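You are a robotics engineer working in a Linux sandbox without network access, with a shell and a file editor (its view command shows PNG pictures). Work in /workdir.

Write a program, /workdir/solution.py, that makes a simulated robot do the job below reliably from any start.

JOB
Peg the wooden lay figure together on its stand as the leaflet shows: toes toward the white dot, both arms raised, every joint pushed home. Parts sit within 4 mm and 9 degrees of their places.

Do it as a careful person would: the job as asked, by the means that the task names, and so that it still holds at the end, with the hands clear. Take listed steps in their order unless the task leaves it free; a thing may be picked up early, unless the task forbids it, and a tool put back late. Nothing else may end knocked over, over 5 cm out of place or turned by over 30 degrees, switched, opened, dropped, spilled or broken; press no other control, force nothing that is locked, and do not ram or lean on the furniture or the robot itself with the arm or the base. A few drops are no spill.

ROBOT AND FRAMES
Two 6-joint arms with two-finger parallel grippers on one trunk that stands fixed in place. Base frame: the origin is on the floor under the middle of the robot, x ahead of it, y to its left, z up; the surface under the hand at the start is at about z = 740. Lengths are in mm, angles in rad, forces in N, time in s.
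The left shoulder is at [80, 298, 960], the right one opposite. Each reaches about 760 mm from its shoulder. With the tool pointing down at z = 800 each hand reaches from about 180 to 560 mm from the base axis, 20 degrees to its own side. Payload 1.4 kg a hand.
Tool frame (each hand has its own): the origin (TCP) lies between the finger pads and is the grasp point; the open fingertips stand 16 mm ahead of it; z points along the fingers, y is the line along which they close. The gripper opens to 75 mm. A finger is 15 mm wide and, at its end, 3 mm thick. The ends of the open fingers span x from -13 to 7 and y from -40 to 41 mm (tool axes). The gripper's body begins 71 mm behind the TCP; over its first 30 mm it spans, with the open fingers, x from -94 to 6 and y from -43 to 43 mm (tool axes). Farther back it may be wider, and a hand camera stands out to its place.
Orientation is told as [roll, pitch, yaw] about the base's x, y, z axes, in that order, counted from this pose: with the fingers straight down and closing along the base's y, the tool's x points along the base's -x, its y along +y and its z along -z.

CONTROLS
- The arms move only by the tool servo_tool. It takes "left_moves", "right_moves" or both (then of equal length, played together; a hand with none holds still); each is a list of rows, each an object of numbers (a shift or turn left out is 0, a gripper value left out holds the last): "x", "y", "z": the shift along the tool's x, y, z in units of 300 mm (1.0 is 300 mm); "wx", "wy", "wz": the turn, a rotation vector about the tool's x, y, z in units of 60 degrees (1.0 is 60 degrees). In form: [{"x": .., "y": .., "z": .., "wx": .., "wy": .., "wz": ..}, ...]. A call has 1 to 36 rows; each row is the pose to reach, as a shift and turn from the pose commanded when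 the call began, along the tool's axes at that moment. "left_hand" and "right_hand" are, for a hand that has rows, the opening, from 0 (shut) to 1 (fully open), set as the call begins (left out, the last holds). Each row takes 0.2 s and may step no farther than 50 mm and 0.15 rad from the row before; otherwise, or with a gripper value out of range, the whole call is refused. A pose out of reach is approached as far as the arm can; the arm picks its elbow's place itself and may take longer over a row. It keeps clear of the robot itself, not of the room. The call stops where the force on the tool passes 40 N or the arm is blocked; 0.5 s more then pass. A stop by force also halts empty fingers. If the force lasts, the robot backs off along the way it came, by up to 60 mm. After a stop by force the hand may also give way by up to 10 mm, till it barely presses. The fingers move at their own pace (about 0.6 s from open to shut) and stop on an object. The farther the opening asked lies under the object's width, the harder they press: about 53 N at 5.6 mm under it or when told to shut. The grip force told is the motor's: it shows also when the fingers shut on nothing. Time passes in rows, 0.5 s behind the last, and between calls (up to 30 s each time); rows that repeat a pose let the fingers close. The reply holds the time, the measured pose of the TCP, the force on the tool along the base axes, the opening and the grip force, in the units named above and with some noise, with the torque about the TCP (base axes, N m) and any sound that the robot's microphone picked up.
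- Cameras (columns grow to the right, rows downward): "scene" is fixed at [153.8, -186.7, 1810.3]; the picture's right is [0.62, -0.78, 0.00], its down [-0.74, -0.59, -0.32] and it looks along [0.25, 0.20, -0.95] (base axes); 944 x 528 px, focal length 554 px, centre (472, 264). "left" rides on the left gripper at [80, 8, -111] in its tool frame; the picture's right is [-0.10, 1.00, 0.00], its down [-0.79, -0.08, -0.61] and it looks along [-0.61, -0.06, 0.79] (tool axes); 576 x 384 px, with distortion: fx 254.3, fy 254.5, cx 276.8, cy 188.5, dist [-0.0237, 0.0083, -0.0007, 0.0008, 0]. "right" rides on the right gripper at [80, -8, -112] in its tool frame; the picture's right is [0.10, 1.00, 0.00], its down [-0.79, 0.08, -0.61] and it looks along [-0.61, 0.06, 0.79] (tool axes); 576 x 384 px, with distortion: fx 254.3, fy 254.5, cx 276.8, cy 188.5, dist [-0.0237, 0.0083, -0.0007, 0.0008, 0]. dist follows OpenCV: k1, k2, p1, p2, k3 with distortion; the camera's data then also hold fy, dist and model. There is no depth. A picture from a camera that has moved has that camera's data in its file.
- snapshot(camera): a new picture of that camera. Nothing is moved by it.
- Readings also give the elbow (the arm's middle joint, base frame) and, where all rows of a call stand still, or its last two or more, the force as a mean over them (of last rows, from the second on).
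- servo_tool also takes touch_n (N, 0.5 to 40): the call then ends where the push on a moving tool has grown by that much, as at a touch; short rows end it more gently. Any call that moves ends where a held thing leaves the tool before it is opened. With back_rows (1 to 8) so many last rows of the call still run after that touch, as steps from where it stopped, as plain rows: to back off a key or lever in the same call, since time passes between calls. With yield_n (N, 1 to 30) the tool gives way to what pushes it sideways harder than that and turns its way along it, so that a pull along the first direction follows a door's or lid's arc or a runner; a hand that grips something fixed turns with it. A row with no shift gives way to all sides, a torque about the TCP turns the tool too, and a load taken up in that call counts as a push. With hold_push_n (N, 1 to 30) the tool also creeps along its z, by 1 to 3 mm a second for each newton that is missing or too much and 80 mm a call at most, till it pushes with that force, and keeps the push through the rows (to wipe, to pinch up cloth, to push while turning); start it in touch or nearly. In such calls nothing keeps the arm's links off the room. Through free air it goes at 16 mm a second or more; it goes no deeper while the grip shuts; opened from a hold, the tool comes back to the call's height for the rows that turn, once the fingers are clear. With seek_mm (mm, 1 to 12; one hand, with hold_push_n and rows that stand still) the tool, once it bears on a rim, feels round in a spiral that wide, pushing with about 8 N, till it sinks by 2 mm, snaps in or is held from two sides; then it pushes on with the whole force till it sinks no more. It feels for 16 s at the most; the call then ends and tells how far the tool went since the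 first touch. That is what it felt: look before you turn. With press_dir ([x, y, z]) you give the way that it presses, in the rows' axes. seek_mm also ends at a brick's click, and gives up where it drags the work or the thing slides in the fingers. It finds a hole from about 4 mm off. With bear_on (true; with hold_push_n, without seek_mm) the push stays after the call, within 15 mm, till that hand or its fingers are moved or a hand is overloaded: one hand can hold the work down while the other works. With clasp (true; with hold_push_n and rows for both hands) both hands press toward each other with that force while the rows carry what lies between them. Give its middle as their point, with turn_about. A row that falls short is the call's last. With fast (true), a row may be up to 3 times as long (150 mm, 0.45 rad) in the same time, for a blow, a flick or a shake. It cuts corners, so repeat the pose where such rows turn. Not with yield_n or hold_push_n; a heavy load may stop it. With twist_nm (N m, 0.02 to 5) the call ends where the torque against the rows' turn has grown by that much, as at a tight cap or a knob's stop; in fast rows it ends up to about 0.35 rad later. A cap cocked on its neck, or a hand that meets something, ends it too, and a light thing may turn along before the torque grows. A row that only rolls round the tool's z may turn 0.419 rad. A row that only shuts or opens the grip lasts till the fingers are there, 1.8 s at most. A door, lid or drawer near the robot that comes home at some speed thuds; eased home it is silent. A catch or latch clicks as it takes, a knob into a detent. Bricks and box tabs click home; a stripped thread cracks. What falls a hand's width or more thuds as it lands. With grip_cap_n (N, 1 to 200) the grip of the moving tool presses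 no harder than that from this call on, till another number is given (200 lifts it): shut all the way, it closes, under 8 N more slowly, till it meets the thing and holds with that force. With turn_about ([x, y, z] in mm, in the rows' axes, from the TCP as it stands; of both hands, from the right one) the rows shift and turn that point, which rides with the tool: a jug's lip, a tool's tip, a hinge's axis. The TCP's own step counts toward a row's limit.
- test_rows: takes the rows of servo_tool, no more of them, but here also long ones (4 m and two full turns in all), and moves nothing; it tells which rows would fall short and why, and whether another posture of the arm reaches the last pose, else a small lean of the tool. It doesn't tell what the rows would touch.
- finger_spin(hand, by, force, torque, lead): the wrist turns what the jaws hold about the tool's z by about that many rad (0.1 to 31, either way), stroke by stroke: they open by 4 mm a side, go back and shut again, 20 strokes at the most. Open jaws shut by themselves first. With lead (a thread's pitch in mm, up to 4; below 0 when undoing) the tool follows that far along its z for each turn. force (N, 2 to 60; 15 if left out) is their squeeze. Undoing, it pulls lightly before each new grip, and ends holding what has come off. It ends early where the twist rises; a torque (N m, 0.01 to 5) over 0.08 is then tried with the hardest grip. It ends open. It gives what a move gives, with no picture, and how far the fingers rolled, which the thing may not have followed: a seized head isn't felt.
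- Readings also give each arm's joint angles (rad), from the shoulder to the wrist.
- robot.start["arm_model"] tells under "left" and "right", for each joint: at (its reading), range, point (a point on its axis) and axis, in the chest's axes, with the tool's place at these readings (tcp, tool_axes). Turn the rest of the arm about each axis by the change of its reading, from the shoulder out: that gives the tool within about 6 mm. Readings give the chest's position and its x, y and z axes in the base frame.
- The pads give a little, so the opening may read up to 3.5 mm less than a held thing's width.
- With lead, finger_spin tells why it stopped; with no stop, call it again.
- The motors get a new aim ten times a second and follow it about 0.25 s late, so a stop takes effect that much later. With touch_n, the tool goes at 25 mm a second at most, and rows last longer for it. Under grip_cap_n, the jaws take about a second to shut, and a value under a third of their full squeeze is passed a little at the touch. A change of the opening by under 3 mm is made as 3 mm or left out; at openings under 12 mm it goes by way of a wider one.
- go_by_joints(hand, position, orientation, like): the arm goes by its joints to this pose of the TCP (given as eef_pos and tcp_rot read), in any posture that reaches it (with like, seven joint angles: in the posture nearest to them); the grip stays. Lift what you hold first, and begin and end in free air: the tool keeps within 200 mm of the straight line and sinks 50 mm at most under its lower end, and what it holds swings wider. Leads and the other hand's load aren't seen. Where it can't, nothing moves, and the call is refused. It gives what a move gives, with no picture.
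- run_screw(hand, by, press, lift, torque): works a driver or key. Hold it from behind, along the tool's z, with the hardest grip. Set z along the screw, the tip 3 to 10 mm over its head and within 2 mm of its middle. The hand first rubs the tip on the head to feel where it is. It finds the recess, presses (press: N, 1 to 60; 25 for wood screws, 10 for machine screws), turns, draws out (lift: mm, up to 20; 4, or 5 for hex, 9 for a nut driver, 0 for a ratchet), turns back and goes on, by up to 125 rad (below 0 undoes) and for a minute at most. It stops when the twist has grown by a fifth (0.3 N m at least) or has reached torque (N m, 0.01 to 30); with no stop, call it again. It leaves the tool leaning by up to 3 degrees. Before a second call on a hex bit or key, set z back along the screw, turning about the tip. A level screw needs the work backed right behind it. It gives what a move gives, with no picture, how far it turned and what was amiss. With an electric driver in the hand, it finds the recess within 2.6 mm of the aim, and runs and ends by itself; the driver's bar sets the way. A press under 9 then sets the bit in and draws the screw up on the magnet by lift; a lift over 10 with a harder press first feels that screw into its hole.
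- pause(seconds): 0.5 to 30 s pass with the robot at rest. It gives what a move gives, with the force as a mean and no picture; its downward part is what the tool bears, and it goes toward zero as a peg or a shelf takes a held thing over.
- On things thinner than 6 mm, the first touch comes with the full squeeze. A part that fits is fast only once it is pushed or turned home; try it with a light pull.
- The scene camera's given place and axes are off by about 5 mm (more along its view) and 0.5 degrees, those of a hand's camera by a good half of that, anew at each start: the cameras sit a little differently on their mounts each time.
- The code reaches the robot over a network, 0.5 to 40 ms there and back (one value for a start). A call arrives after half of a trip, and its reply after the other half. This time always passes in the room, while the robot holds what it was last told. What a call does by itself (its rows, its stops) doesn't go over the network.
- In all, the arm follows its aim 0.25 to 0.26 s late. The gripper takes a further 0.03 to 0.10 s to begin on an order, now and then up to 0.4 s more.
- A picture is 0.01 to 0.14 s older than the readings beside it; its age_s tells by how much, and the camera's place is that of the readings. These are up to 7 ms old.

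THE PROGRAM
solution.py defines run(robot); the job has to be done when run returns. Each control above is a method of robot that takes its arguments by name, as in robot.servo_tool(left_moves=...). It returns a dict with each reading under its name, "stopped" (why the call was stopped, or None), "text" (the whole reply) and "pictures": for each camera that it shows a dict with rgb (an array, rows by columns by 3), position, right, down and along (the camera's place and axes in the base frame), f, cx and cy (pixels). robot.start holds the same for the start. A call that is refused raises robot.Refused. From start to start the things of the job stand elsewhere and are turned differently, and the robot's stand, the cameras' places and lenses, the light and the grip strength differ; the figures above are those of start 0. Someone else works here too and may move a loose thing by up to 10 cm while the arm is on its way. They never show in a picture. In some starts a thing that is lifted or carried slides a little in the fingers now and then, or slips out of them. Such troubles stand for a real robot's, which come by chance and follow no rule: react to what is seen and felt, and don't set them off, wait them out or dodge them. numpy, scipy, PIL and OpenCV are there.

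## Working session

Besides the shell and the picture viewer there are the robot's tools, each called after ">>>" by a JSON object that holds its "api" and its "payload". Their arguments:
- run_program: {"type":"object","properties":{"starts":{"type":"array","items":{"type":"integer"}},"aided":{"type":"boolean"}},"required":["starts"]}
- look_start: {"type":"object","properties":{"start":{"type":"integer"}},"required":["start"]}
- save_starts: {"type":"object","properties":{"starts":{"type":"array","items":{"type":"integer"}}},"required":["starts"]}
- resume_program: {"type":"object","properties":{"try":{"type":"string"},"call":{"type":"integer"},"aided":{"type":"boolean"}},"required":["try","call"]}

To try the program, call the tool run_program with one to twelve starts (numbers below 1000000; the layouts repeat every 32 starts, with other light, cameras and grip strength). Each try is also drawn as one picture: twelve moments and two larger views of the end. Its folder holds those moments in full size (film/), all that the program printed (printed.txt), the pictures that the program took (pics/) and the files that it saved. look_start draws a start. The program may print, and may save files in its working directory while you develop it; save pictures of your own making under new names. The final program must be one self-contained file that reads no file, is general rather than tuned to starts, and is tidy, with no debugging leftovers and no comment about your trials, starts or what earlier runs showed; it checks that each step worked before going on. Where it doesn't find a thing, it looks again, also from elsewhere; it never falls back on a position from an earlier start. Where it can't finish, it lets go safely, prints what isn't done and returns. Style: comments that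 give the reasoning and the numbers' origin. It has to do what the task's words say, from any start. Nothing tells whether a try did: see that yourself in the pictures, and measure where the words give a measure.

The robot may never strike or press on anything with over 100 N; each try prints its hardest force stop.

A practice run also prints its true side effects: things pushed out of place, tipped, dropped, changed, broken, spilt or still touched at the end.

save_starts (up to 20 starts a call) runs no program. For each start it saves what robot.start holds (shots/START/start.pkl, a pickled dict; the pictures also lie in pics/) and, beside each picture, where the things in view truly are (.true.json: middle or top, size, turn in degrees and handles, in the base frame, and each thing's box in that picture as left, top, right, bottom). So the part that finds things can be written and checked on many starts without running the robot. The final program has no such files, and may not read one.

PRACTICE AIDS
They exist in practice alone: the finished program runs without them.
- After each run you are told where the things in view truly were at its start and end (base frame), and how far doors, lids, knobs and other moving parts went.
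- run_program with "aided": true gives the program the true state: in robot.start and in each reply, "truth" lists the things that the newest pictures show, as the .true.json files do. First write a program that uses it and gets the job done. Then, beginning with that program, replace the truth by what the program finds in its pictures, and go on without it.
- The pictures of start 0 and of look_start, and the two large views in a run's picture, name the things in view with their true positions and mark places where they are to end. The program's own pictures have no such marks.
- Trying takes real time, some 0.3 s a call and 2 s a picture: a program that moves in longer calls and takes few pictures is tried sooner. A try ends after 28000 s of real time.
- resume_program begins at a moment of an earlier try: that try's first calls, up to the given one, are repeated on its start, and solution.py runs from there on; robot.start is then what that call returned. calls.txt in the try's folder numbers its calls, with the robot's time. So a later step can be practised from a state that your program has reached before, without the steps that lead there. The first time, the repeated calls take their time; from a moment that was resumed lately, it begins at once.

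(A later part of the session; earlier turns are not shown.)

```bash
cd /workdir; cat src/s7_plan.py
```

```text
# ---------------------------------------------------------------------------------------------
# Choosing a grasp that serves where a part is and where it has to go
# ---------------------------------------------------------------------------------------------

HEADINGS = np.arange(24) * 15 * DEG
PITCHES = np.arange(-60, 151, 7.5) * DEG
# Where a part's grip lies on the pads (x and z in the tool frame), and what that costs: low parts
# need the very tip, which holds less well.
PADS = ((-4, 4, 0.), (0, 9, 0.8), (2, 12, 2.5))
# The open fingers are this much wider than the part; the narrow one is for the figure and tight places.
WIDE, NARROW = 20., 11.
# How far the tool stands back before and after a grasp, and how far a part is first lifted.
BACK, LIFT = 55., 34.
# What it costs to put a part down and take it again, and to pass it to the other hand.
STOPOVER, HANDOVER = 4., 7.

# Grasps by variant and heading: tool poses in the part's frame, each variant's width, and costs.
Grasps = collections.namedtuple('Grasps', 'tools widths costs')
# One stretch of a part's way: the hand takes it by the grasp and brings it to the pose. In a handover
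# that pose is in the air, and the relay is the other hand's stretch from there.
Leg = collections.namedtuple('Leg', 'cost hand grasp width opening rough pose relay', defaults=[None] * 7)
NO_WAY = Leg(np.inf)


def on_taper(shape, width):
    """Whether a grip is the one across the torso's tapering hips. A hard squeeze would shoot the torso
    out of it, so it only serves to shift one that lies too far off for any other."""
    return (shape is TORSO) & (width > 60)


@functools.cache
def grasps(shape):
    """The fingers have to close on the grip alone: what stands out farther should be 3 mm from them."""
    found = []
    for (point, closing, width, rank), (x, z, cost), pitch in itertools.product(shape.grips, PADS, PITCHES):
        G = shift(*point if np.ndim(point) else point * UP) @ tool_axes(HEADINGS, pitch) @ shift(-x, 0, -z)
        some = np.ones(len(G), bool) if closing is None else abs(G[:, :3, 1] @ closing) > 0.99
        local, room = carry(inv(G[some]), shape.skin), np.full(len(G), -1.)
        out = (abs(local[..., 1]) > width / 2 + 1.2) | (local[..., 2] < -35)
        distance = np.full(out.shape, 3.)
        distance[out] = jaw_distance(local[out], width, True)
        room[some] = distance.min(1, initial=3)
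        if room.max() > 1:
            found.append((G, width, np.where(room > 1, cost + rank + 3 - room, np.inf)))
    return Grasps(*map(np.array, zip(*found)))


def pinch(points):
    """How closing fingers meet these points of the tool frame: the middle and the width of what they
    hold, and how likely that is to turn or squirt out of them (1 is too likely)."""
    def contacts(x, z):
        x, z = points[:, 0] + x, points[:, 2] + z
        held = points[(x < 6.5) & (x > np.interp(z, WEDGE_Z, WEDGE_X)) & (z < 16)]
        if not len(held):
            return np.zeros((2, 3))
        return np.array([held[y > y.max() - 0.7].mean(0) for y in (-held[:, 1], held[:, 1])])

    a, b = contacts(0, 0)
    width = b[1] - a[1] + 0.5
    narrowing = max(width - np.ptp(contacts(*step)[:, 1]) for step in ((3, 0), (-3, 0), (0, 3)))
    return (a[1] + b[1]) / 2, width, max(narrowing / 1.8, norm((b - a)[::2]) / width / 0.6, -min(a[2], b[2]) / 10)


def with_extra(shape, tools, widths, costs):
    """The shape's grasps and some more. The headings of these are the turns that leave the part alike."""
    alike = np.where(abs(wrap(HEADINGS, shape.period or HEADINGS[1])) < 1e-6, 0, np.inf)
    extra = turn(2, HEADINGS) @ np.reshape(tools, (-1, 1, 4, 4)), widths, np.add.outer(costs, alike)
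    return Grasps(*map(np.concatenate, zip(grasps(shape), extra)))


def backed(tools, distance):
    """The tool drawn back from a part, halfway between upward and along the fingers."""
    return placed(tools, tools[..., :3, 3] + distance * unit(UP - tools[..., :3, 2]))


class Station:
    """What each grasp of a part costs one hand at one pose. Reach is worked out for all of them at
    once, clearance only for those that come into question."""

    def __init__(self, space, body, choice, on_figure=False):
        self.space, self.hand, self.body, self.on_figure = space, space.hand, body, on_figure
        self.grasps, self.widths, self.rough = choice.tools, choice.widths, choice.costs >= ROUGH
        self.cost, self.checked = np.full(choice.costs.shape, np.inf), np.zeros(choice.costs.shape, bool)
        self.openings = np.zeros(choice.costs.shape)
        usable = (choice.costs < (ROUGH if on_figure else np.inf)) & (self.grasps[..., :3, 2] @ body.pose[2, :3] < 0.4)
        usable[on_taper(body.shape, self.widths)] &= body.tilt > 1.2
        # The waist ball's outline tells too little of its turn; fingers on its square peg set that right.
        blind = (body.shape is WAIST) & on_figure & (self.widths > 10)
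        lowest = carry(body.pose @ self.grasps[usable], [CAMERA_BALL[:3], (6.5, 0, 16), (-8, 0, 16), (-96, 0, -49)])
        usable[usable] = (lowest[..., 2] - ground(lowest) > [CAMERA_BALL[3] + 4, 1.5, 1.5, 2]).all(-1)
        tools, cost = body.pose @ self.grasps[usable], (choice.costs / 2 + 20 * blind[:, None])[usable]
        room = slack(self.hand.cal.solve(tools))
        # The fingers should close level, and on the figure the camera should look in under the part.
        cost = cost + 8 * np.maximum(abs(tools[:, 2, 1]) - 0.1, 0)
        if on_figure:
            # Lining a part up moves the wrist by some 10 mm, and an outstretched arm is hard to steer.
            room = np.minimum(room, slack(self.hand.cal.solve(shift(z=20) @ tools)))
            cost = cost + 45 * np.maximum(0.16 - room, 0)
            cost = cost + 9 * np.maximum(-(tools[:, 2, :3] @ self.hand.cal.mount[:3, 2]) - 0.2, 0)
            # The wrist should keep to its own side of the way by which the other camera comes to watch.
            seat, side = body.pose[:3, 3], self.hand.side
            way = unit((carry(self.hand.from_base, (60, -300 * side, 0)) - seat)[:2])
            wrist = (carry(tools, [(0, 0, -170)])[:, 0] - seat)[:, :2]
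            cost = cost + 0.1 * np.maximum(70 - side * wrist @ [way[1], -way[0]], 0)
        # What has failed is tried again only if nothing much different serves, and three times at most.
        failures = sum(np.exp(-(norm(tools[:, :3, 3] - failed[:3, 3]) / 30) ** 2 -
                              ((tools[:, :3, :3] - failed[:3, :3]) ** 2).sum((1, 2)) / 0.3)
                       for failed in self.hand.failed)
        cost = cost + 6 * np.maximum(0.3 - room, 0) + 7 * failures
        self.cost[usable] = np.where((room > 0.04) & (failures < 2.5), cost, np.inf)

    def tightness(self, tools, opening):
        """The cost of tight places on the way to these grasps and up from them."""
        way = np.stack([backed(tools, d) for d in (0, 12, 28, BACK)] +
                       [shift(z=z) @ tools for z in (14, 26 if self.on_figure else LIFT)], 1)
        joints, own = self.hand.cal.solve(way), self.body.balls
        room = self.space.clearance(joints.reshape(-1, 6), opening, solid=False).reshape(len(tools), -1).min(1)
        room = np.minimum(room, self.space.clearance(joints[:, 3], opening))
        local = carry(inv(way[:, :4]), own[:, :3])
        by_itself = np.minimum((jaw_distance(local, opening) - own[:, 3]).min((1, 2)),
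                               (jaw_distance(local[:, 3], opening, True) - own[:, 3]).min(1) - 3)
        fine = (room > 1.5) & (by_itself > 1) & (slack(joints).min(1) > 0.01)
        return np.where(fine, 0.04 * np.maximum(10 - room, 0) ** 2, np.inf)

    def check(self, variants, headings):
        fresh = np.zeros_like(self.checked)
        fresh[variants, headings] = True
        fresh &= ~self.checked & np.isfinite(self.cost)
        self.checked |= fresh
        for width in np.unique(self.widths[fresh.any(1)]):
            some = fresh & (self.widths == width)[:, None]
            openings = np.minimum(width + np.array([NARROW] if self.on_figure else [WIDE, NARROW]), 75)
            tools = self.body.pose @ self.grasps[some]
            costs = np.array([self.tightness(tools, opening) + 1.5 * k for k, opening in enumerate(openings)])
            self.cost[some] += costs.min(0)
            self.openings[some] = openings[costs.argmin(0)]

    def best(self, count, noise=0.):
        """The variants and headings of the cheapest grasps; with noise they are more varied."""
        noise = noise * np.random.default_rng(0).random(self.cost.shape)
        while True:
            order = np.argsort(self.cost + noise, axis=None)[:count + 50]
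            variants, headings = np.unravel_index(order[np.isfinite(self.cost.flat[order])], self.cost.shape)
            if self.checked[variants[:count], headings[:count]].all():
                return variants[:count], headings[:count]
            self.check(variants, headings)

    def leg(self, *index):
        """The taking of the part by the grasp of that variant and heading."""
        return Leg(self.cost[index], self.hand, self.grasps[index], self.widths[index[0]],
                   self.openings[index], self.rough[index])


def match(source, goal, thorough):
    """The cheapest grasp for both stations: its cost, its variant and its heading at each. Unless it
    is thorough, the cost is a lower bound."""
    alike = max(round(source.body.shape.period / HEADINGS[1]), 1)
    while True:
        at_goal = goal.cost.reshape(len(goal.cost), -1, alike)
        total = source.cost + np.tile(at_goal.min(1), 24 // alike)
        best = np.argsort(total, axis=None)[:50] if thorough else total.argmin()[None]
        k, a = np.unravel_index(best[np.isfinite(total.flat[best])], total.shape)
        if not len(k):
            return None
        b = at_goal[k, :, a % alike].argmin(1) * alike + a % alike
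        if not thorough or source.checked[k[0], a[0]] and goal.checked[k[0], b[0]]:
            return total[k[0], a[0]], k[0], a[0], b[0]
        source.check(k, a)
        goal.check(k, b)


def meeting(spaces, tools, openings):
    """A pose in the air at which both arms reach their grasps of one part, or None. Low over the mat
    is best, where a part that falls is least likely to be lost."""
    places = grid((-250, -180, -120), spaces[0].hand.from_base[1, 3] + np.array([-110, 0, 110]), (140, 230))
    poses = np.tile(np.eye(4), (len(places), 250, 1, 1))
    poses[..., :3, :3], poses[..., :3, 3] = Rotation.random(250, 0).as_matrix(), places[:, None]
    poses = poses.reshape(-1, 4, 4)
    joints = [space.hand.cal.solve(poses[:, None] @ tool @ np.array([shift(), shift(z=-BACK)]))
              for space, tool in zip(spaces, tools)]
    room = np.minimum(*[slack(q).min(1) for q in joints])
    order = np.argsort(off_mat(poses[:, :3, 3]) + poses[:, 2, 3] / 3 - 300 * np.minimum(room, 0.35))
    order = order[room[order] > 0.15][:60]
    for space, q, opening in zip(spaces, joints, openings):
        order = order[space.clearance(q[order].reshape(-1, 6), opening).reshape(-1, 2).min(1) > 25]
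    order = order[ball_gap(*spaces[0].hand.balls(joints[0][order, 0]), *spaces[1].hand.balls(joints[1][order, 0])) > 25]
    return poses[order[0]] if len(order) else None


def free_spots(balls, radius):
    """Up to seven places on the mat, well apart, with room for a part of that radius."""
    spots = grid(np.arange(-180, 61, 15.), np.arange(-300, 301, 15.))
    apart = cdist(spots, balls[:, :2]) - balls[:, 3]
    # The low pins only have to clear the part itself; the gripper passes over them.
    room = np.where(balls[:, 2] + balls[:, 3] < 9, np.where(apart > radius + 4, np.inf, 0), apart).min(1)
    room = np.minimum(room, norm(spots) - STAND_TIERS[1][0])
    worth = np.where(room > radius + 12, np.minimum(room, 90) - 0.06 * abs(spots[:, 1]), -np.inf)
    found = []
    while len(found) < 7 and worth.max() > -np.inf:
        found.append(spots[worth.argmax()])
        worth[norm(spots - found[-1]) < 75] = -np.inf
    return found


def sinkings(shape):
    """The mat leaves level fingers no room, so they can't turn a part all the way. These are poses short
    of that, each with the one that the part sinks into when let go: onto its side, or upright if it is squat."""
    found = [(turn(1, -20 * DEG) @ rest, rest) for rest in shape.rests[1:]]
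    if shape in (FOOT, PELVIS, WAIST, NECK):
        uprights = [turn(1, -np.arccos(rest[2, 2])) @ rest for rest in shape.rests[1:]]
        found += [(turn(1, lean * DEG) @ upright, upright) for upright in uprights for lean in (22, 32)]
    return found


class Planner:
    """Finds how one part gets to its seat: straight, from hand to hand, or by way of places where it
    is put down and gripped anew."""

    def __init__(self, spaces, part, seats):
        self.spaces, self.part, self.seats = spaces, part, seats
        self.holder = next((space.hand for space in spaces if space.hand.held is part), None)
        self.choice, self.stations, self.legs, self.falls = grasps(part.shape), {}, {}, {}
        if self.holder:
            hand = self.holder
            self.choice = with_extra(part.shape, [inv(hand.hold)], [hand.width + 1.5], [ROUGH * hand.rough])
        elif self.easiest().cost > 3:
            extra = [self.best_few(*more()) for more in (self.slanted_grasps, self.pinches)]
            self.choice, self.stations = with_extra(part.shape, *map(np.concatenate, zip(*extra))), {}

    def station(self, space, body):
        if (space, body) not in self.stations:
            station = self.stations[space, body] = Station(space, body, self.choice, body in self.seats)
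            if self.holder and body is self.part:
                station.cost[:], station.checked[:] = np.inf, True
                station.cost[-1, 0] = 0 if space.hand is self.holder else np.inf
            elif self.holder and body not in self.seats and space.hand is not self.holder:
                station.cost[-1] = np.inf
        return self.stations[space, body]

    def easiest(self):
        """The cheapest way of taking the part, no matter where it can go from there."""
        stations = [self.station(space, self.part) for space in self.spaces]
        legs = [station.leg(*index) for station in stations for index in zip(*station.best(1))]
        return min(legs, key=lambda leg: leg.cost, default=NO_WAY)

    def slanted_grasps(self):
        """In an awkward place a part may only be had with the pads a few degrees off its sides."""
        tools, widths, costs = self.choice
        there, random = self.part.pose @ tools, np.random.default_rng(0)
        variants, headings = np.nonzero(np.isfinite(costs) & (there[..., 2, 2] < -0.3) & (abs(there[..., 2, 1]) < 0.6))
        drawn = random.integers(len(variants), size=6000)
        variants, headings = variants[drawn], headings[drawn]
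        slant, tip = random.uniform(-1, 1, (len(drawn), 6)) * [1.5, 0, 1.5, 10, 5, 10], shift(z=10)
        tools = tools[variants, headings] @ tip @ motion(slant) @ inv(tip)
        return tools, widths[variants], costs[variants, headings] + 2 + norm(slant[:, [3, 5]]) / 3

    def pinches(self):
        """Failing that, any pinch that is likely to hold serves to shift it."""
        part, random, count = self.part, np.random.default_rng(0), 40000
        heading, pitch, roll, x, z = random.uniform((-np.pi, -.7, -.5, -4, 5), (np.pi, 1.15, .5, 3, 13), (count, 5)).T
        tools = placed(tool_axes(heading, pitch) @ turn(0, roll), random.choice(part.balls[:, :3], count))
        tools = tools @ motion(-np.outer(x, np.eye(6)[0]) - np.outer(z, np.eye(6)[2]))
        tips = carry(tools, [(x, y, 16) for x in (6.5, -8) for y in (10, -10)])
        tools = tools[(tips[..., 2] > ground(part.centre) + 1.5).all(1)]
        tools = tools[np.maximum(*[slack(space.hand.cal.solve(tools)) for space in self.spaces]) > 0.04][:2500]
        found = [(np.eye(4), 0, np.inf)]
        for tool in inv(part.pose) @ tools:
            middle, width, flaw = pinch(carry(inv(tool), part.shape.skin))
            if flaw < 1 and 5 < width < 59:
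                lever = norm(carry(tool, (0, middle, 8)) - part.shape.centre)
                found.append((tool @ shift(y=middle), 2 * round(width / 2), ROUGH + 12 * flaw + lever / 8))
        return map(np.array, zip(*found))

    def best_few(self, tools, widths, costs):
        """Of some more grasps, those that each hand takes the part by most easily."""
        choice = Grasps(tools[:, None], widths, costs[:, None])
        good = np.concatenate([Station(space, self.part, choice).best(8)[0] for space in self.spaces])
        return tools[good], widths[good], costs[good]

    def leg(self, source, goal, thorough):
        key = source, goal, thorough
        if key not in self.legs:
            self.legs[key] = Leg(0) if self.falls.get(source) is goal else self.best_leg(*key)
        return self.legs[key]

    def best_leg(self, source, goal, thorough):
        best = NO_WAY
        for space in self.spaces:
            here, there = self.station(space, source), self.station(space, goal)
            cost, variant, a, b = match(here, there, thorough) or (np.inf,) * 4
            if cost < best.cost:
                best = here.leg(variant, a)
                best = best._replace(cost=cost, pose=goal.pose @ self.choice.tools[variant, b] @ inv(best.grasp))
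        for spaces in (self.spaces, self.spaces[::-1]) if goal in self.seats else ():
            here, there = self.station(spaces[0], source), self.station(spaces[1], goal)
            bound = here.cost.min() + there.cost.min() + HANDOVER
            if bound < best.cost:
                passed = self.handover(spaces, here, there) if thorough else Leg(bound)
                best = min(best, passed, key=lambda leg: leg.cost)
        return best

    def handover(self, spaces, here, there):
        """The cheapest pair of grasps that leave each other room, also while one hand draws back."""
        shape, (k, a), (m, b) = self.part.shape, here.best(50, 5), there.best(60, 4)
        firm = ~on_taper(shape, self.choice.widths[k])
        k, a = k[firm], a[firm]
        if not len(k) or not len(m):
            return NO_WAY
        turns = [angle for angle in HEADINGS[::3] if abs(wrap(angle, shape.period or HEADINGS[1])) < 1e-6]
        m, b, turns = np.repeat(m, len(turns)), np.repeat(b, len(turns)), np.tile(turns, len(m))
        tools = self.choice.tools[k, a], turn(2, turns) @ self.choice.tools[m, b]
        widths = self.choice.widths[k], self.choice.widths[m]
        costs = (here.cost + ROUGH * here.rough)[k, a][:, None] + there.cost[m, b] + HANDOVER
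        tries = 0
        for i, j in zip(*np.unravel_index(np.argsort(costs, axis=None)[:4000], costs.shape)):
            pair, openings = (tools[0][i], tools[1][j]), np.minimum([widths[0][i], widths[1][j]], 75 - NARROW) + NARROW
            if all(jaw_distance(carry(inv(pair[s]) @ pair[1 - s] @ shift(z=-back), jaw_points(openings[1 - s], 4)),
                                openings[s], True).min() > 4 for back in (0, 20, BACK) for s in (0, 1)):
                pose, tries = meeting(spaces, pair, openings), tries + 1
                if pose is not None:
                    goal = there.body.pose @ turn(2, -turns[j])
                    relay = Leg(0, there.hand, pair[1], widths[1][j], openings[1], False, goal)
                    return here.leg(k[i], a[i])._replace(cost=costs[i, j], pose=pose, relay=relay)
                if tries > 30:
                    break
        return NO_WAY

    def cheapest(self, chains, best=(np.inf, None)):
        """The cost of the cheapest chain of poses, and that chain."""
        def cost(chain, thorough):
            total = STOPOVER * (len(chain) - 2)
            for source, goal in zip(chain[:-1], chain[1:]):
                total += self.leg(source, goal, thorough).cost if total < best[0] else np.inf
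            return total

        for bound, chain in sorted(((cost(chain, False), chain) for chain in chains), key=lambda c: c[0])[:40]:
            if bound >= best[0] - 1:
                break
            best = min(best, (cost(chain, True), chain), key=lambda c: c[0])
        return best

    def stopovers(self):
        """For some free spots on the mat, the poses in which the part could be put down there."""
        shape = self.part.shape
        return [[Body(shape, shift(*spot) @ turn(2, yaw) @ rest)
                 for rest in (shape.rests if self.part.tilt > 0.7 else shape.rests[:1])
                 for yaw in HEADINGS[::2] if yaw < max(shape.period, 0.2) - 0.1 or rest[2, 2] < 0.9]
                for spot in free_spots(self.spaces[0].balls, shape.radius)]

    def direct(self, seats=None):
        return self.cheapest([(self.part, seat) for seat in seats or self.seats])

    def indirect(self, best=(np.inf, None)):
        best = self.cheapest([(self.part, a, seat) for place in self.stopovers
                              for a in place for seat in self.seats], best)
        if best[0] == np.inf:
            best = self.cheapest([(self.part, a, b, seat) for place in self.stopovers
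                                  for a, b in itertools.permutations(place, 2) for seat in self.seats])
        if best[0] > ROUGH:
            shape = self.part.shape
            for place, yaw, poses in itertools.product(self.stopovers, HEADINGS[::2], sinkings(shape)):
                spot = shift(*place[0].centre[:2]) @ turn(2, yaw)
                short, rest = (Body(shape, spot @ shape.lowered(M)) for M in poses)
                self.falls[short] = rest
            best = self.cheapest([(self.part, a, b, seat) for a, b in self.falls.items() for seat in self.seats], best)
        return best

    def aside(self):
        """Any way of putting the part down on a free spot."""
        return self.cheapest([(self.part, a) for place in self.stopovers for a in place])
```

```bash
cd /workdir; cat src/s9z_run.py; cat src/s0_head.py; cat dev/seats.py | head -60; cat dev/aid.py
```

```text
# ---------------------------------------------------------------------------------------------
# The job
# ---------------------------------------------------------------------------------------------

class Job(Handling):
    def __init__(self, robot):
        super().__init__(robot)
        # The parts that were weighed for fetching early, and how often each step had to be unblocked.
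        self.weighed, self.unblocked = [], collections.Counter()

    def open_steps(self):
        """The steps that the leaflet asks for next: one, or two of a pair."""
        left = [step for step in range(len(STEPS)) if step not in self.seated]
        return [step for step in left if STEPS[step][0] is STEPS[left[0]][0]]

    def parts_for(self, steps):
        return [part for part in self.loose if part.shape is STEPS[steps[0]][0]]

    def planner(self, part, steps, without=()):
        return Planner([self.space(hand, [part, *without], True) for hand in self.hands], part,
                       [Body(part.shape, self.slot(step)) for step in steps])

    def way_aside(self, part):
        """How to take a part that only has to get to a free spot."""
        planner = self.planner(part, [])
        chain = planner.aside()[1]
        return planner.leg(*chain, True) if chain else planner.easiest()

    def early(self):
        """A part so close behind the stand that the figure would bar the way to it, and its way out."""
        for part in self.loose:
            if part.centre[0] > 0 and norm(part.centre[:2]) < 230 and self.weighed.count(part) < 2:
                last = max(step for step in range(len(STEPS)) if STEPS[step][0] is part.shape)
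                figure = [Body(STEPS[step][0], self.slot(step)).balls for step in range(last)]
                spaces = [self.space(hand, [part], True) for hand in self.hands]
                for space in spaces:
                    space.balls = np.concatenate([space.balls] + figure)
                self.weighed.append(part)
                if Planner(spaces, part, []).easiest().cost > 8 and (leg := self.way_aside(part)).hand:
                    return part, leg, []
                self.weighed.append(part)
        return None

    def choose(self):
        """The part to take next, the first leg of its way, and its step; no step if it is only in the way."""
        steps = self.open_steps()
        parts = self.parts_for(steps)
        # One that rests on the figure without being home comes first.
        seats = np.array([self.slot(step)[:3, 3] for step in steps])
        parts = [part for part in parts if norm(part.pose[:3, 3] - seats).min() < 25] or parts
        planners = [self.planner(part, steps) for part in parts]
        direct = {(planner, k): planner.direct([seat]) for planner in planners for k, seat in enumerate(planner.seats)}

        def burden(option):
            """Of a pair, the other part should still get to the other seat."""
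            rest = [cost for (planner, k), (cost, _) in direct.items() if planner is not option[0] and k != option[1]]
            return direct[option][0] + 0.7 * min(rest + [12])

        planner, k = min(direct, key=burden)
        cost, chain = direct[planner, k]
        if cost > 2 * STOPOVER:
            for other in planners:
                found = other.indirect((cost, chain))
                if found[0] < cost:
                    (cost, chain), planner = found, other
        if chain:
            return planner.part, planner.leg(*chain[:2], True), [steps[planner.seats.index(chain[-1])]]
        return self.unblock(planners, steps)

    def unblock(self, planners, steps):
        """Where no way is found, the part is shifted by any grasp, or else a neighbour that bars all of them."""
        parts = [planner.part for planner in planners]
        self.unblocked[len(self.seated)] += 1
        for part, planner in zip(parts, planners) if self.unblocked[len(self.seated)] < 6 else ():
            if planner.easiest().hand:
                return part, planner.easiest(), steps
            for neighbour in sorted(self.loose, key=lambda body: norm(body.centre - part.centre))[1:4]:
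                if self.planner(part, [], [neighbour]).easiest().hand and (leg := self.way_aside(neighbour)).hand:
                    return neighbour, leg, []
        # They may not lie quite as they seemed to, so they are looked for anew.
        self.loose = [part for part in self.loose if part not in parts]
        self.last_seen = [part.centre for part in parts]
        raise NoWay(f'no grasp gets the {parts[0].shape.name} to its place')

    def bring(self, part, steps):
        """Takes a held part to the seat of one of the steps, or else puts it down. Its way is planned
        anew from how it has come to lie in the fingers."""
        for passes in range(3):
            planner = self.planner(part, steps if passes < 2 else [])
            cost, chain = planner.direct()
            if planner.seats and cost > 2 * STOPOVER:
                cost, chain = planner.indirect((cost, chain))
            chain = chain or planner.aside()[1]
            if chain is None:
                return self.lay_aside(planner.holder)
            leg = planner.leg(*chain[:2], True)
            if leg.relay:
                self.hand_over(leg)
            elif chain[1] in planner.seats:
                return self.seat(leg.hand, steps[planner.seats.index(chain[1])], leg.pose)
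            else:
                return self.put_down(leg.hand, leg.pose)

    def review(self):
        """Looks the figure over. A part that a second, closer look also shows out of its place
        counts as loose again, unless another one rests on it."""
        top = max(body.centre[2] for body in self.figure)
        views = [view for z in np.arange(top - 50, 0, -170)
                 for view in self.inspect(z * UP, 3, (230, 270, 310), (5, 20, 35))]
        fit(self.figure, views, self.loose, keep_views=True)
        for step in sorted(self.seated, reverse=True):
            part = self.seated[step]
            if self.is_home(step) or any(STEPS[above][1] == step or STEPS[above][0] is PELVIS and part.shape is THIGH
                                         for above in self.seated):
                continue
            close = self.inspect(part.centre, 3, (170, 210, 250), (0, 15, 30, 45))
            fit([body for body in self.figure if body is not part], close, self.loose + [part], keep_views=True)
            part.spread = np.array([2, 2, 4, 4, 4, 8.])
            refit(part, close + views, self.figure + self.loose)
            if not self.is_home(step):
                del self.seated[step]
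                self.loose += [part] * int(part.support > THERE)
                self.last_seen.append(part.centre)
                self.spilt = True
        self.in_doubt = False

    def advance(self):
        """Does the one thing that is due next."""
        held = [hand.held for hand in self.hands if hand.held]
        if held:
            steps = [step for step in self.open_steps() if STEPS[step][0] is held[0].shape]
            self.bring(held[0], [] if self.in_doubt else steps)
        elif self.in_doubt:
            self.review()
        elif len(self.missing) > self.unfound or not self.parts_for(self.open_steps()):
            self.search()
        else:
            part, leg, steps = self.early() or self.choose()
            if self.pick(part, leg):
                self.bring(part, steps)

    def recover(self, trouble):
        """Notes what has gone wrong where, and gets the hands out of tight places."""
        for hand in self.hands:
            if hand.held and hand.empty:
                self.last_seen, hand.held, self.spilt = [hand.pose[:3, 3]], None, True
            elif hand.aim is not None and not isinstance(trouble, Slipped):
                hand.failed.append(hand.aim)
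            if not isinstance(trouble, (NoWay, NotFound)):
                self.in_doubt |= bool(self.seated) and norm(hand.pose[:2, 3]) < 200
        for hand in self.hands:
            if self.space(hand).clearance(hand.joints[None], hand.width, hand.load)[0] < 8:
                with contextlib.suppress(Trouble):
                    hand.move(shift(z=22) @ hand.pose if hand.held else self.drawn_back(hand, hand.pose, 35), 6, 0.1)
            if hand.held:
                self.measure_hold(hand)

    def assemble(self):
        """A smooth run takes some 25 rounds and no setback; the limits keep a hopeless one from going on."""
        self.get_bearings()
        setbacks = collections.Counter()
        for _ in range(100):
            if not self.open_steps() and not self.in_doubt:
                return
            try:
                self.advance()
            except Trouble as trouble:
                print(f'Setback: {trouble}.')
                self.recover(trouble)
                setbacks[len(self.seated)] += 3 if isinstance(trouble, NotFound) else 1
                if setbacks[len(self.seated)] > 8:
                    return
            for hand in self.hands:
                hand.aim = None

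    def finish(self):
        """Puts down what is still held, takes the hands clear and says how things stand."""
        for hand in self.hands:
            if hand.held:
                with contextlib.suppress(Trouble):
                    self.lay_aside(hand)
        for hand in self.hands:
            with contextlib.suppress(Trouble):
                self.park(hand)
        # A part that the newest pictures hardly show was checked when it was seated.
        undone = [shape.name for step, (shape, *_) in enumerate(STEPS)
                  if step not in self.seated or self.seated[step].points > 50 and not self.is_home(step)]
        print('Not done, or not seen to be home: ' + ', '.join(undone) + '.' if undone else 'The figure is complete.')


def run(robot):
    job = Job(robot)
    try:
        job.assemble()
    except Trouble as trouble:
        print(f'Giving up: {trouble}.')
    job.finish()


"""Pegs the wooden lay figure together on its stand.

Lengths are in mm and angles in rad unless a name or comment says otherwise. All places are kept in
the board frame: its origin lies on the mat under the stand's rod, z is up, and the white dot lies
toward -x. The board carries 17 small pins, which serve as the calibration target for both arms.
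"""
import collections
import contextlib
import copy
import functools
import itertools

import cv2
import numpy as np
from scipy.linalg import block_diag
from scipy.spatial import ConvexHull, cKDTree
from scipy.spatial.distance import cdist
from scipy.spatial.transform import Rotation

cv2.setNumThreads(1)
DEG = np.pi / 180
UP = np.array([0., 0., 1.])


class Trouble(Exception):
    """A step did not work; the message says what was seen or felt."""


class NoWay(Trouble):
    """No free way or posture was found; nothing has moved."""


class NotFound(Trouble):
    """A part shows nowhere on the table."""


class Slipped(Trouble):
    """A part has left the fingers."""


import sys,re,glob,collections
import numpy as np
rows=[]
for run in sorted(glob.glob('/workdir/runs/0*')):
    n=int(run.split('/')[-1][:3])
    if n<int(sys.argv[1]): continue
    try: L=open(run+'/out.txt').read().split('\n')
    except: continue
    cur=None;pick=None
    for l in L:
        l=re.sub(r'\s+',' ',l).replace('[ ','[').strip()
        if l.startswith('PICK'):
            m=re.match(r'PICK (\w+).* (left|right) .*pitch (-?\d+) w (\d+).*cost ([\d.]+)',l);pick=[m[1],m[2][0],int(m[3]),int(m[4]),float(m[5])];cur=None
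        elif l.startswith('hand over') and pick: pick[1]='lr'[pick[1]=='l'];pick[2]=int(l.split()[3]);ho=True;pick[3]=-1
        elif l.startswith('width') and pick and pick[3]==-1: pick[3]=round(float(l.split()[2]))
        elif l.startswith('SEAT') and pick:
            cur=dict(run=run[-11:],pick=list(pick),step=int(l.split()[1]),call=l.split()[3],e=[],res='ok');rows.append(cur)
        elif l.startswith('e ') and cur is not None and ' F ' in l:
            cur['e'].append([float(x) for x in re.match(r'e \[(.*?)\]',l)[1].split()])
        elif l.startswith('TROUBLE') and cur is not None: cur['res']=l[8:45];cur=None
top=collections.defaultdict(lambda:12,pelvis=18,foot=10,arm=13)
for r in rows:
    z=np.array([e[2] for e in r['e']]);t=top[r['pick'][0]]
    down=z<t+1.2;runs=[];k=0
    while k<len(z):
        if down[k]:
            j=k
            while j<len(z) and down[j]: j+=1
            runs.append(z[k:j].min());k=j
        else: k+=1
    r['miss']=sum(x>t-2.7 for x in runs);r['jam']=sum(2.5<x<=t-2.7 for x in runs);r['n']=len(z)
if __name__=='__main__':
    G=collections.defaultdict(list)
    for r in rows: G[r['pick'][0],r['pick'][3]].append(r)
    for k in sorted(G):
        g=G[k];print(k,len(g),'looks %.1f'%np.mean([r['n'] for r in g]),'miss %.2f'%np.mean([r['miss'] for r in g]),'jam %.2f'%np.mean([r['jam'] for r in g]),'trouble',sum(r['res']!='ok' for r in g))
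    for r in rows:
        if r['pick'][0] in sys.argv[2:] or r['jam']: print(r['run'],r['call'],r['pick'],r['step'],r['n'],'miss',r['miss'],'jam',r['jam'],r['res'] if r['res']!='ok' else '')
import traceback,resource
def deg(x): return round(float(x)/DEG)
_follow=Hand.follow
def follow(s,rows,*a,**k):
    _follow(s,rows,*a,**k);s.track=(s.cal.tool(s.joints)[:3,3]-s.cal.tool(rows[-1])[:3,3])
Hand.follow=follow
_note=Hand.note
def note(s,r): _note(s,r);s.force=np.array(r[s.name+'_force'],float)
Hand.note=note
def nm(t): return t['name'][7:]
class Aid(Job):
    origin=None;step=None
    def seen(s,since=0):
        return list({(t['name'],tuple(t['centre'])):t for e in LOG[since:] for t in e['r'].get('truth',[]) if e['kind']!='start'}.values())
    def at(s): return 'call %d t %.0f'%(s.robot.n,next((e['r']['clock'] for e in LOG[::-1] if e['r'].get('clock') is not None),0))
    def show(s,r=100,c=(0,0),since=-2,only=None):
        if s.origin is not None: say('   truth',*['%s(%d %d %d y%d t%d)'%(nm(t)[:4],*np.round(np.array(t['centre'])-s.origin),t['yaw'],t['tilt']) for t in sorted(s.seen(since),key=lambda t:t['centre'][2]) if nm(t) in BYNAME and norm((np.array(t['centre'])-s.origin)[:2]-c[:2])<r and (only is None or nm(t) in only)])
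    def get_bearings(s):
        if RESUME: return
        Job.get_bearings(s);T=s.seen();b=[t for t in T if t['name']=='figure stand']
        if T: s.origin=np.array([*b[0]['centre'][:2],751.]) if b else np.r_[np.median([min((np.array(t['centre'])-b.centre for t in T if nm(t)==b.shape.name),key=lambda d:norm(d[:2]+s.hands[0].from_base[:2,3])) for b in s.loose if any(nm(t)==b.shape.name for t in T)],0)[:2].round(),751]
        say('origin',s.origin,len(s.loose),'stand',gap(turn(2,-np.pi/2),s.stand.pose),'%.2f'%s.stand.support,s.at())
    def take_stock(s,views):
        old=list(s.loose);m=[x.name for x in s.missing];n0=len(LOG);Job.take_stock(s,views);new=[b for b in s.loose if b not in old]
        say('STOCK',len(views),'views; wanted',m if len(m)<6 else len(m),'lost',[b.shape.name for b in old if b not in s.loose],'found',len(new),*['%s(%d %d t%d s%.2f)'%(b.shape.name[:4],*b.centre[:2],deg(b.tilt),b.support) for b in new if len(m)<6 or b.support<.8 or b.tilt>.1],s.at())
        if len(m)<6: s.show(2000,since=n0-3,only=m)
    def pick(s,part,leg):
        G=leg.grasp;say('PICK',part.shape.name,leg.hand.name,part.centre.round(),'pitch',deg(np.arctan2(-G[2,0],-G[2,2])),'w %.0f/%.0f'%(leg.width,leg.opening)+' ROUGH'*bool(leg.rough),'cost %.1f'%leg.cost,s.at());p0=part.pose
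        s.step=None
        try: r=Job.pick(s,part,leg)
        finally: flush('p%04d'%s.robot.n)
        if r: say('   width',leg.hand.width,'hold',gap(inv(leg.grasp),leg.hand.hold).round(1),'%.2f'%part.support)
        else: say('   not taken',gap(p0,part.pose).round(1),'%.2f'%part.support,part.points)
        if r and DROP and DROP(s,part): s.doom=leg.hand
        return r
    def sight_part(s,hand,part,learn):
        p0=part.pose;Job.sight_part(s,hand,part,learn);say('   sight',gap(p0,part.pose).round(1),'drift',gap(np.eye(4),hand.drift).round(1),'%.2f'%part.support,part.points,'peg %.2f'%part.peg);tile(s.view,part.centre,[part],'g%d'%s.robot.n)
        if not learn: s.show(25,part.centre)
    def look(s,*a,**k):
        s.view=Job.look(s,*a,**k);return s.view
    def measure_hold(s,h,*a):
        p=h.hold;Job.measure_hold(s,h,*a);say('   hold change',gap(p,h.hold).round(1),'%.2f'%h.held.support);s.show(30,h.held.centre);tile(s.view,h.held.centre,[h.held],'h%d'%s.robot.n)
    def put_down(s,h,pose):
        say('   put down at',pose[:3,3].round(),s.at())
        try: Job.put_down(s,h,pose)
        finally: flush('d%04d'%s.robot.n)
    def lay_aside(s,h): say('LAY');Job.lay_aside(s,h)
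    def hand_over(s,leg):
        say('   hand over; pitch',deg(np.arccos(-leg.relay.grasp[2,2])),s.at());s.step=None
        try: Job.hand_over(s,leg)
        finally: flush('o%04d'%s.robot.n)
        h=leg.relay.hand;say('   width',h.width,leg.relay.width,'hold',gap(inv(leg.relay.grasp),h.hold).round(1),'%.2f'%h.held.support)
    def seat(s,h,step,pose):
        s.step=step;s.twist=turn(2,gap(s.slot(step),pose)[5]*DEG);say('   SEAT',step,s.at())
        try: Job.seat(s,h,step,pose)
        finally: s.show(120);flush('s%04d_%02d'%(s.robot.n,step));s.step=None
    def observe(s,part,spread,arrived=(),earlier=()):
        if s.step is None:
            p0=part.pose;views=Job.observe(s,part,spread,arrived,earlier);say('     o',gap(p0,part.pose).round(1),'%.2f'%part.support)
            for v in views.values(): tile(v,part.centre,[part],'%d'%s.robot.n)
            return views
        par=s.seated.get(STEPS[s.step][1],s.stand);p0=par.pose;views=Job.observe(s,part,spread,arrived,earlier);h=[x for x in s.hands if x.held is part];sl=s.slot(s.step)
        T=[np.array(t['centre'])-s.origin-part.centre for t in s.seen(-2) if nm(t)==part.shape.name] if s.origin is not None else []
        say('     e',gap(sl,part.pose@inv(s.twist) if h else part.pose).round(1),'%.2f'%part.support,'par',gap(p0,par.pose).round(1),'%.2f'%par.support,*(('F',h[0].force.round(),'tell',[round(s.telling(v,part,sl[:3,3]+12*UP)) for v in (views[h[0]],views[h[0].other])]) if h else ()),'2nd' if earlier else '','true-est',(min(T,key=norm)@sl[:3,:3]).round() if T else '')
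        for v in views.values(): tile(v,sl[:3,3]+[0,0,10],[part]+[b for b in s.figure if b is not part],'%d'%s.robot.n)
        return views
    def review(s):
        old=dict(s.seated);Job.review(s)
        say('AUDIT',s.at(),'unseated',[k for k in old if k not in s.seated],'loose',len(s.loose),*['%d:%s s%.2f'%(k,gap(s.slot(k),b.pose).round(1),b.support) for k,b in sorted(old.items()) if b.support<.65 or norm(gap(s.slot(k),b.pose)[:3])>1.5 or norm(gap(s.slot(k),b.pose)[3:])>4]);s.show(120,since=-4)
    def recover(s,t):
        say('TROUBLE',t,s.at(),*[h.pose[:3,3].round() for h in s.hands]);Job.recover(s,t)
    def advance(s):
        if len(s.seated)>=LAST: raise Done
        s.n=s.robot.n;s.view=None;dump(s,'call%04d.pkl'%s.n);Job.advance(s)
    doom=None
    def travel(s,hand,joints,opening=None):
        if s.doom is hand and hand.held:
            s.doom=None;q=hand.joints;f=RNG.uniform(.1,1);P=subdivide(s.space(hand).route(q,joints,hand.width,hand.load,10),10,.05);hand.follow(s.space(hand).paced(P[[0,int(f*(len(P)-1))]],hand.width,hand.load));say('FORCED DROP',hand.pose[:3,3].round());hand.set_opening(hand.width+8);s.robot.pause(seconds=1);hand.set_opening(0);raise Slipped('forced')
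        return Job.travel(s,hand,joints,opening)
    def verdict(s):
        if s.origin is None: return
        n0=len(LOG)
        for c in ('scene','left','right'): s.robot.snapshot(camera=c)
        T={(nm(t),tuple(t['centre'])):t for e in LOG[-16:] for t in e['r'].get('truth',[]) if nm(t) in BYNAME}.values();J=copy.copy(s);J.seated={};J.stand=Body(STAND,turn(2,-np.pi/2));bad=[];worst=np.zeros(2)
        for k,st in enumerate(STEPS):
            c=Body(st[0],J.slot(k)).centre;t=min((t for t in T if nm(t)==st[0].name),key=lambda t:norm(np.array(t['centre'])-s.origin-c),default=None)
            if t is None: bad.append('%d unseen'%k);continue
            d=np.array(t['centre'])-s.origin-c;yaw=wrap(t['yaw']*DEG-np.arctan2(J.slot(k)[1,0],J.slot(k)[0,0]),st[0].period)/DEG if st[0].period else 0
            worst=np.maximum(worst,[norm(d),max(abs(yaw),t['tilt'])])
            if norm(d)>3 or abs(yaw)>4 or t['tilt']>3: bad.append('%s%d %s y%.0f t%d'%(st[0].name,k,d.round(),yaw,t['tilt']))
        say('END verdict',worst.round(1),bad)
class Done(Exception): pass
RESUME=None;LAST=99;DROP=None;RNG=np.random.default_rng()
def run(robot):
    robot=Rec(robot)
    if RESUME: s=undump(RESUME,robot);robot.n=s.n;robot.last=robot.start;l,r=s.hands;l.other,r.other=r,l;[s.__dict__.setdefault(k,v) for k,v in dict(plumb=turn(2,-np.pi/2),unfound=0,tries=collections.Counter()).items()]
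    else: s=Aid(robot)
    try:
        try: s.assemble()
        except Trouble as e: say('TROUBLE giving up',e)
        if len(s.seated)==17: s.verdict()
        s.finish()
    except Done: pass
    except Exception:
        say(traceback.format_exc());print('crash')
    say('END',len(s.seated),s.at(),'cpu %.0f'%time.process_time(),'MB',resource.getrusage(0).ru_maxrss//1024);save()
```

```bash
cd /workdir; python3 dev/seats.py 33 arm; grep -n "SEAT 12" -A16 runs/033_start17/out.txt | cut -c1-200; sed -n '/^ARM = /,/^FOREARM/p' src/s4_shapes.py; grep -n "ARM" src/s4_shapes.py
```

```text
('arm', 6) 7 looks 14.0 miss 0.29 jam 0.71 trouble 2
('arm', 21) 3 looks 9.7 miss 0.33 jam 0.00 trouble 1
('arm', 22) 3 looks 12.0 miss 0.33 jam 0.00 trouble 0
('foot', 6) 12 looks 8.7 miss 0.17 jam 0.17 trouble 0
('forearm', 14) 10 looks 8.1 miss 0.00 jam 0.00 trouble 0
('hand', 22) 10 looks 7.4 miss 0.30 jam 0.00 trouble 1
('head', 33) 6 looks 12.7 miss 2.00 jam 0.00 trouble 0
('neck', 16) 8 looks 10.5 miss 1.12 jam 0.12 trouble 2
('pelvis', 36) 4 looks 5.2 miss 0.00 jam 0.00 trouble 1
('pelvis', 67) 3 looks 5.3 miss 0.67 jam 0.00 trouble 1
('shin', 19) 8 looks 7.2 miss 0.75 jam 0.00 trouble 0
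('shin', 21) 4 looks 6.8 miss 0.50 jam 0.00 trouble 0
('thigh', 26) 12 looks 6.9 miss 0.25 jam 0.00 trouble 0
('torso', 6) 4 looks 10.5 miss 1.25 jam 0.00 trouble 0
('torso', 40) 3 looks 5.0 miss 0.00 jam 0.00 trouble 0
('waist', 6) 7 looks 6.0 miss 0.29 jam 0.00 trouble 0
033_start16 520 ['arm', 'r', 52, 21, 6.6] 11 19 miss 1 jam 0 the right arm does not reach call 590
033_start16 610 ['arm', 'l', 52, 22, 4.6] 12 6 miss 0 jam 0 
033_start16 657 ['arm', 'r', 90, 21, 10.3] 11 4 miss 0 jam 0 
033_start17 628 ['arm', 'r', 52, 6, 7.6] 12 20 miss 0 jam 2 the right arm does not reach call 700
033_start18 608 ['arm', 'r', 52, 6, 7.6] 11 5 miss 0 jam 0 
033_start18 649 ['arm', 'l', 52, 6, 7.6] 12 4 miss 0 jam 0 
033_start19 553 ['arm', 'r', 52, 22, 6.2] 11 15 miss 0 jam 0 
033_start19 635 ['arm', 'l', 52, 22, 4.0] 12 15 miss 1 jam 0 
033_start20 529 ['arm', 'r', 45, 21, 6.8] 11 6 miss 0 jam 0 
033_start20 563 ['arm', 'l', 45, 6, 7.8] 12 5 miss 0 jam 0 
033_start21 188 ['foot', 'l', 60, 6, 9.7] 1 27 miss 1 jam 2 
033_start21 604 ['neck', 'r', 52, 16, 4.0] 9 30 miss 5 jam 1 the neck does not find its peg call 7
033_start21 910 ['arm', 'r', 52, 6, 7.6] 11 44 miss 1 jam 3 the arm does not find its peg call 10
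033_start21 1123 ['arm', 'l', 52, 6, 7.7] 12 10 miss 1 jam 0 
033_start21 1173 ['arm', 'r', 52, 6, 8.1] 11 10 miss 0 jam 0 
220:   SEAT 12 call 628 t 986
221-     e [10.7  0.9 26.6 -0.6 -0.   0.1] 0.90 par [-0.4  0.4 -0.  -0.4 -0.4  1.1] 0.74 F [-3. -4. -3.] tell [38, 10]  true-est 
222-     e [ 1.2  1.6 17.1 -0.3 -0.1 -0.2] 0.91 par [-0.2 -0.1 -0.1 -0.2  0.3  0.3] 0.83 F [-1.  0. -2.] tell [43, 10]  true-est 
223-     e [ 0.6  0.9 16.4 -0.5  0.1 -0. ] 0.91 par [-0.  -0.  -0.1 -0.1 -0.1 -0.2] 0.84 F [4. 3. 2.] tell [43, 9]  true-est 
224-     e [-0.3 -0.3  8.2 -0.5  0.   0.3] 0.94 par [ 0.7  0.3  0.1  0.5 -1.  -0.1] 0.80 F [-1. -0.  0.] tell [41, 8]  true-est 
225-     e [-1.5 -2.   6.7 -1.2  0.7  0. ] 0.93 par [-0.  -0.  -0.1 -0.3 -0.  -0.8] 0.36 F [ 0. -0.  2.] tell [39, 10]  true-est 
226-     e [-1.1 -3.1  6.5 -1.7  1.1  0.2] 0.88 par [ 0.  -0.2 -0.1 -0.7  0.5  0.1] 0.47 F [-2. -2.  1.] tell [41, 9]  true-est 
227-     e [-0.6 -2.9  6.1 -1.7  1.4  0.6] 0.87 par [ 0.1 -0.2 -0.  -0.9  0.2  1.1] 0.46 F [2. 1. 3.] tell [42, 9]  true-est 
228-     e [-0.3 -3.   6.3 -1.9  0.8  0.2] 0.91 par [ 0.  -0.   0.1 -0.7 -0.2 -0. ] 0.51 F [3. 2. 3.] tell [43, 9]  true-est 
229-     e [ 6.5  0.4 16.2  0.3 -1.8  0.9] 0.84 par [ 0.1 -1.1  0.2  1.2 -0.5  0.4] 0.68 F [-2. -1. -2.] tell [43, 10]  true-est 
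230-     e [ 1.2 -2.  15.6 -0.2 -0.3  1.6] 0.91 par [-0.3 -0.   0.1  1.1  0.1  0.8] 0.86 F [3. 2. 0.] tell [44, 9]  true-est 
231-     e [ 0.6 -0.9 19.6  0.1 -0.3  1.7] 0.89 par [0.  0.1 0.  0.2 0.1 0.3] 0.79 F [-3. -0. -2.] tell [44, 8]  true-est 
232-     e [-0.2 -2.1  9.4 -0.8 -0.5  1. ] 0.92 par [ 1.2  1.1 -0.1 -0.6 -0.4 -0.7] 0.58 F [ 1.  1. -0.] tell [43, 9]  true-est 
233-     e [-0.7 -4.1  9.9 -1.8 -0.3  1.7] 0.90 par [ 0.9  1.3 -0.  -0.7  0.1 -0.8] 0.41 F [-1. -2. -1.] tell [41, 10]  true-est 
234-     e [-4.  -5.7  8.8 -2.1  1.  -0.1] 0.89 par [-0.6 -0.2 -0.2 -0.  -0.8 -2. ] 0.33 F [-2. -1.  2.] tell [43, 10]  true-est 
235-     e [-5.7 -6.6  9.3 -2.2  2.   0.5] 0.81 par [-0.5 -0.4 -0.  -0.5 -0.4 -0.6] 0.35 F [3. 3. 5.] tell [44, 11]  true-est 
236-     e [-3.7 -4.9  9.2 -2.7  1.6  0.4] 0.83 par [ 0.3 -0.1  0.  -0.3  0.1 -0.2] 0.35 F [4. 1. 3.] tell [45, 10]  true-est 
ARM = Shape('arm', 2 * np.pi, [(11, None, 22, 0), ((19, 0, 10), Y, 17.8, .3), ((53, 0, 10.5), None, 20.8, 1.5),
                               ((53, 0, 25), None, 6, 4)],
            bead(8.6, 11.1, 0, 19.6), bead(9.5, 10.4, 0, 17.2, 53),
            lathe((8, 7.5), (19, 8.9), (32, 8), (46, 6.6), sides=16)[:, [2, 0, 1]] + [0, 0, 9.5],
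            peg(53, 17.2), lies=[(113, 90), (113, -90)])
FOREARM = Shape('forearm', 0, [(14, None, 17, 0), (40, None, 14.4, 1.5)],
140:ARM = Shape('arm', 2 * np.pi, [(11, None, 22, 0), ((19, 0, 10), Y, 17.8, .3), ((53, 0, 10.5), None, 20.8, 1.5),
145:FOREARM = Shape('forearm', 0, [(14, None, 17, 0), (40, None, 14.4, 1.5)],
164:         (ARM, 8, (32, 0, 40), 0), (ARM, 8, (-32, 0, 40), np.pi),
165:         (FOREARM, 11, (53, 0, 17.2), 0), (FOREARM, 12, (53, 0, 17.2), 0),
```

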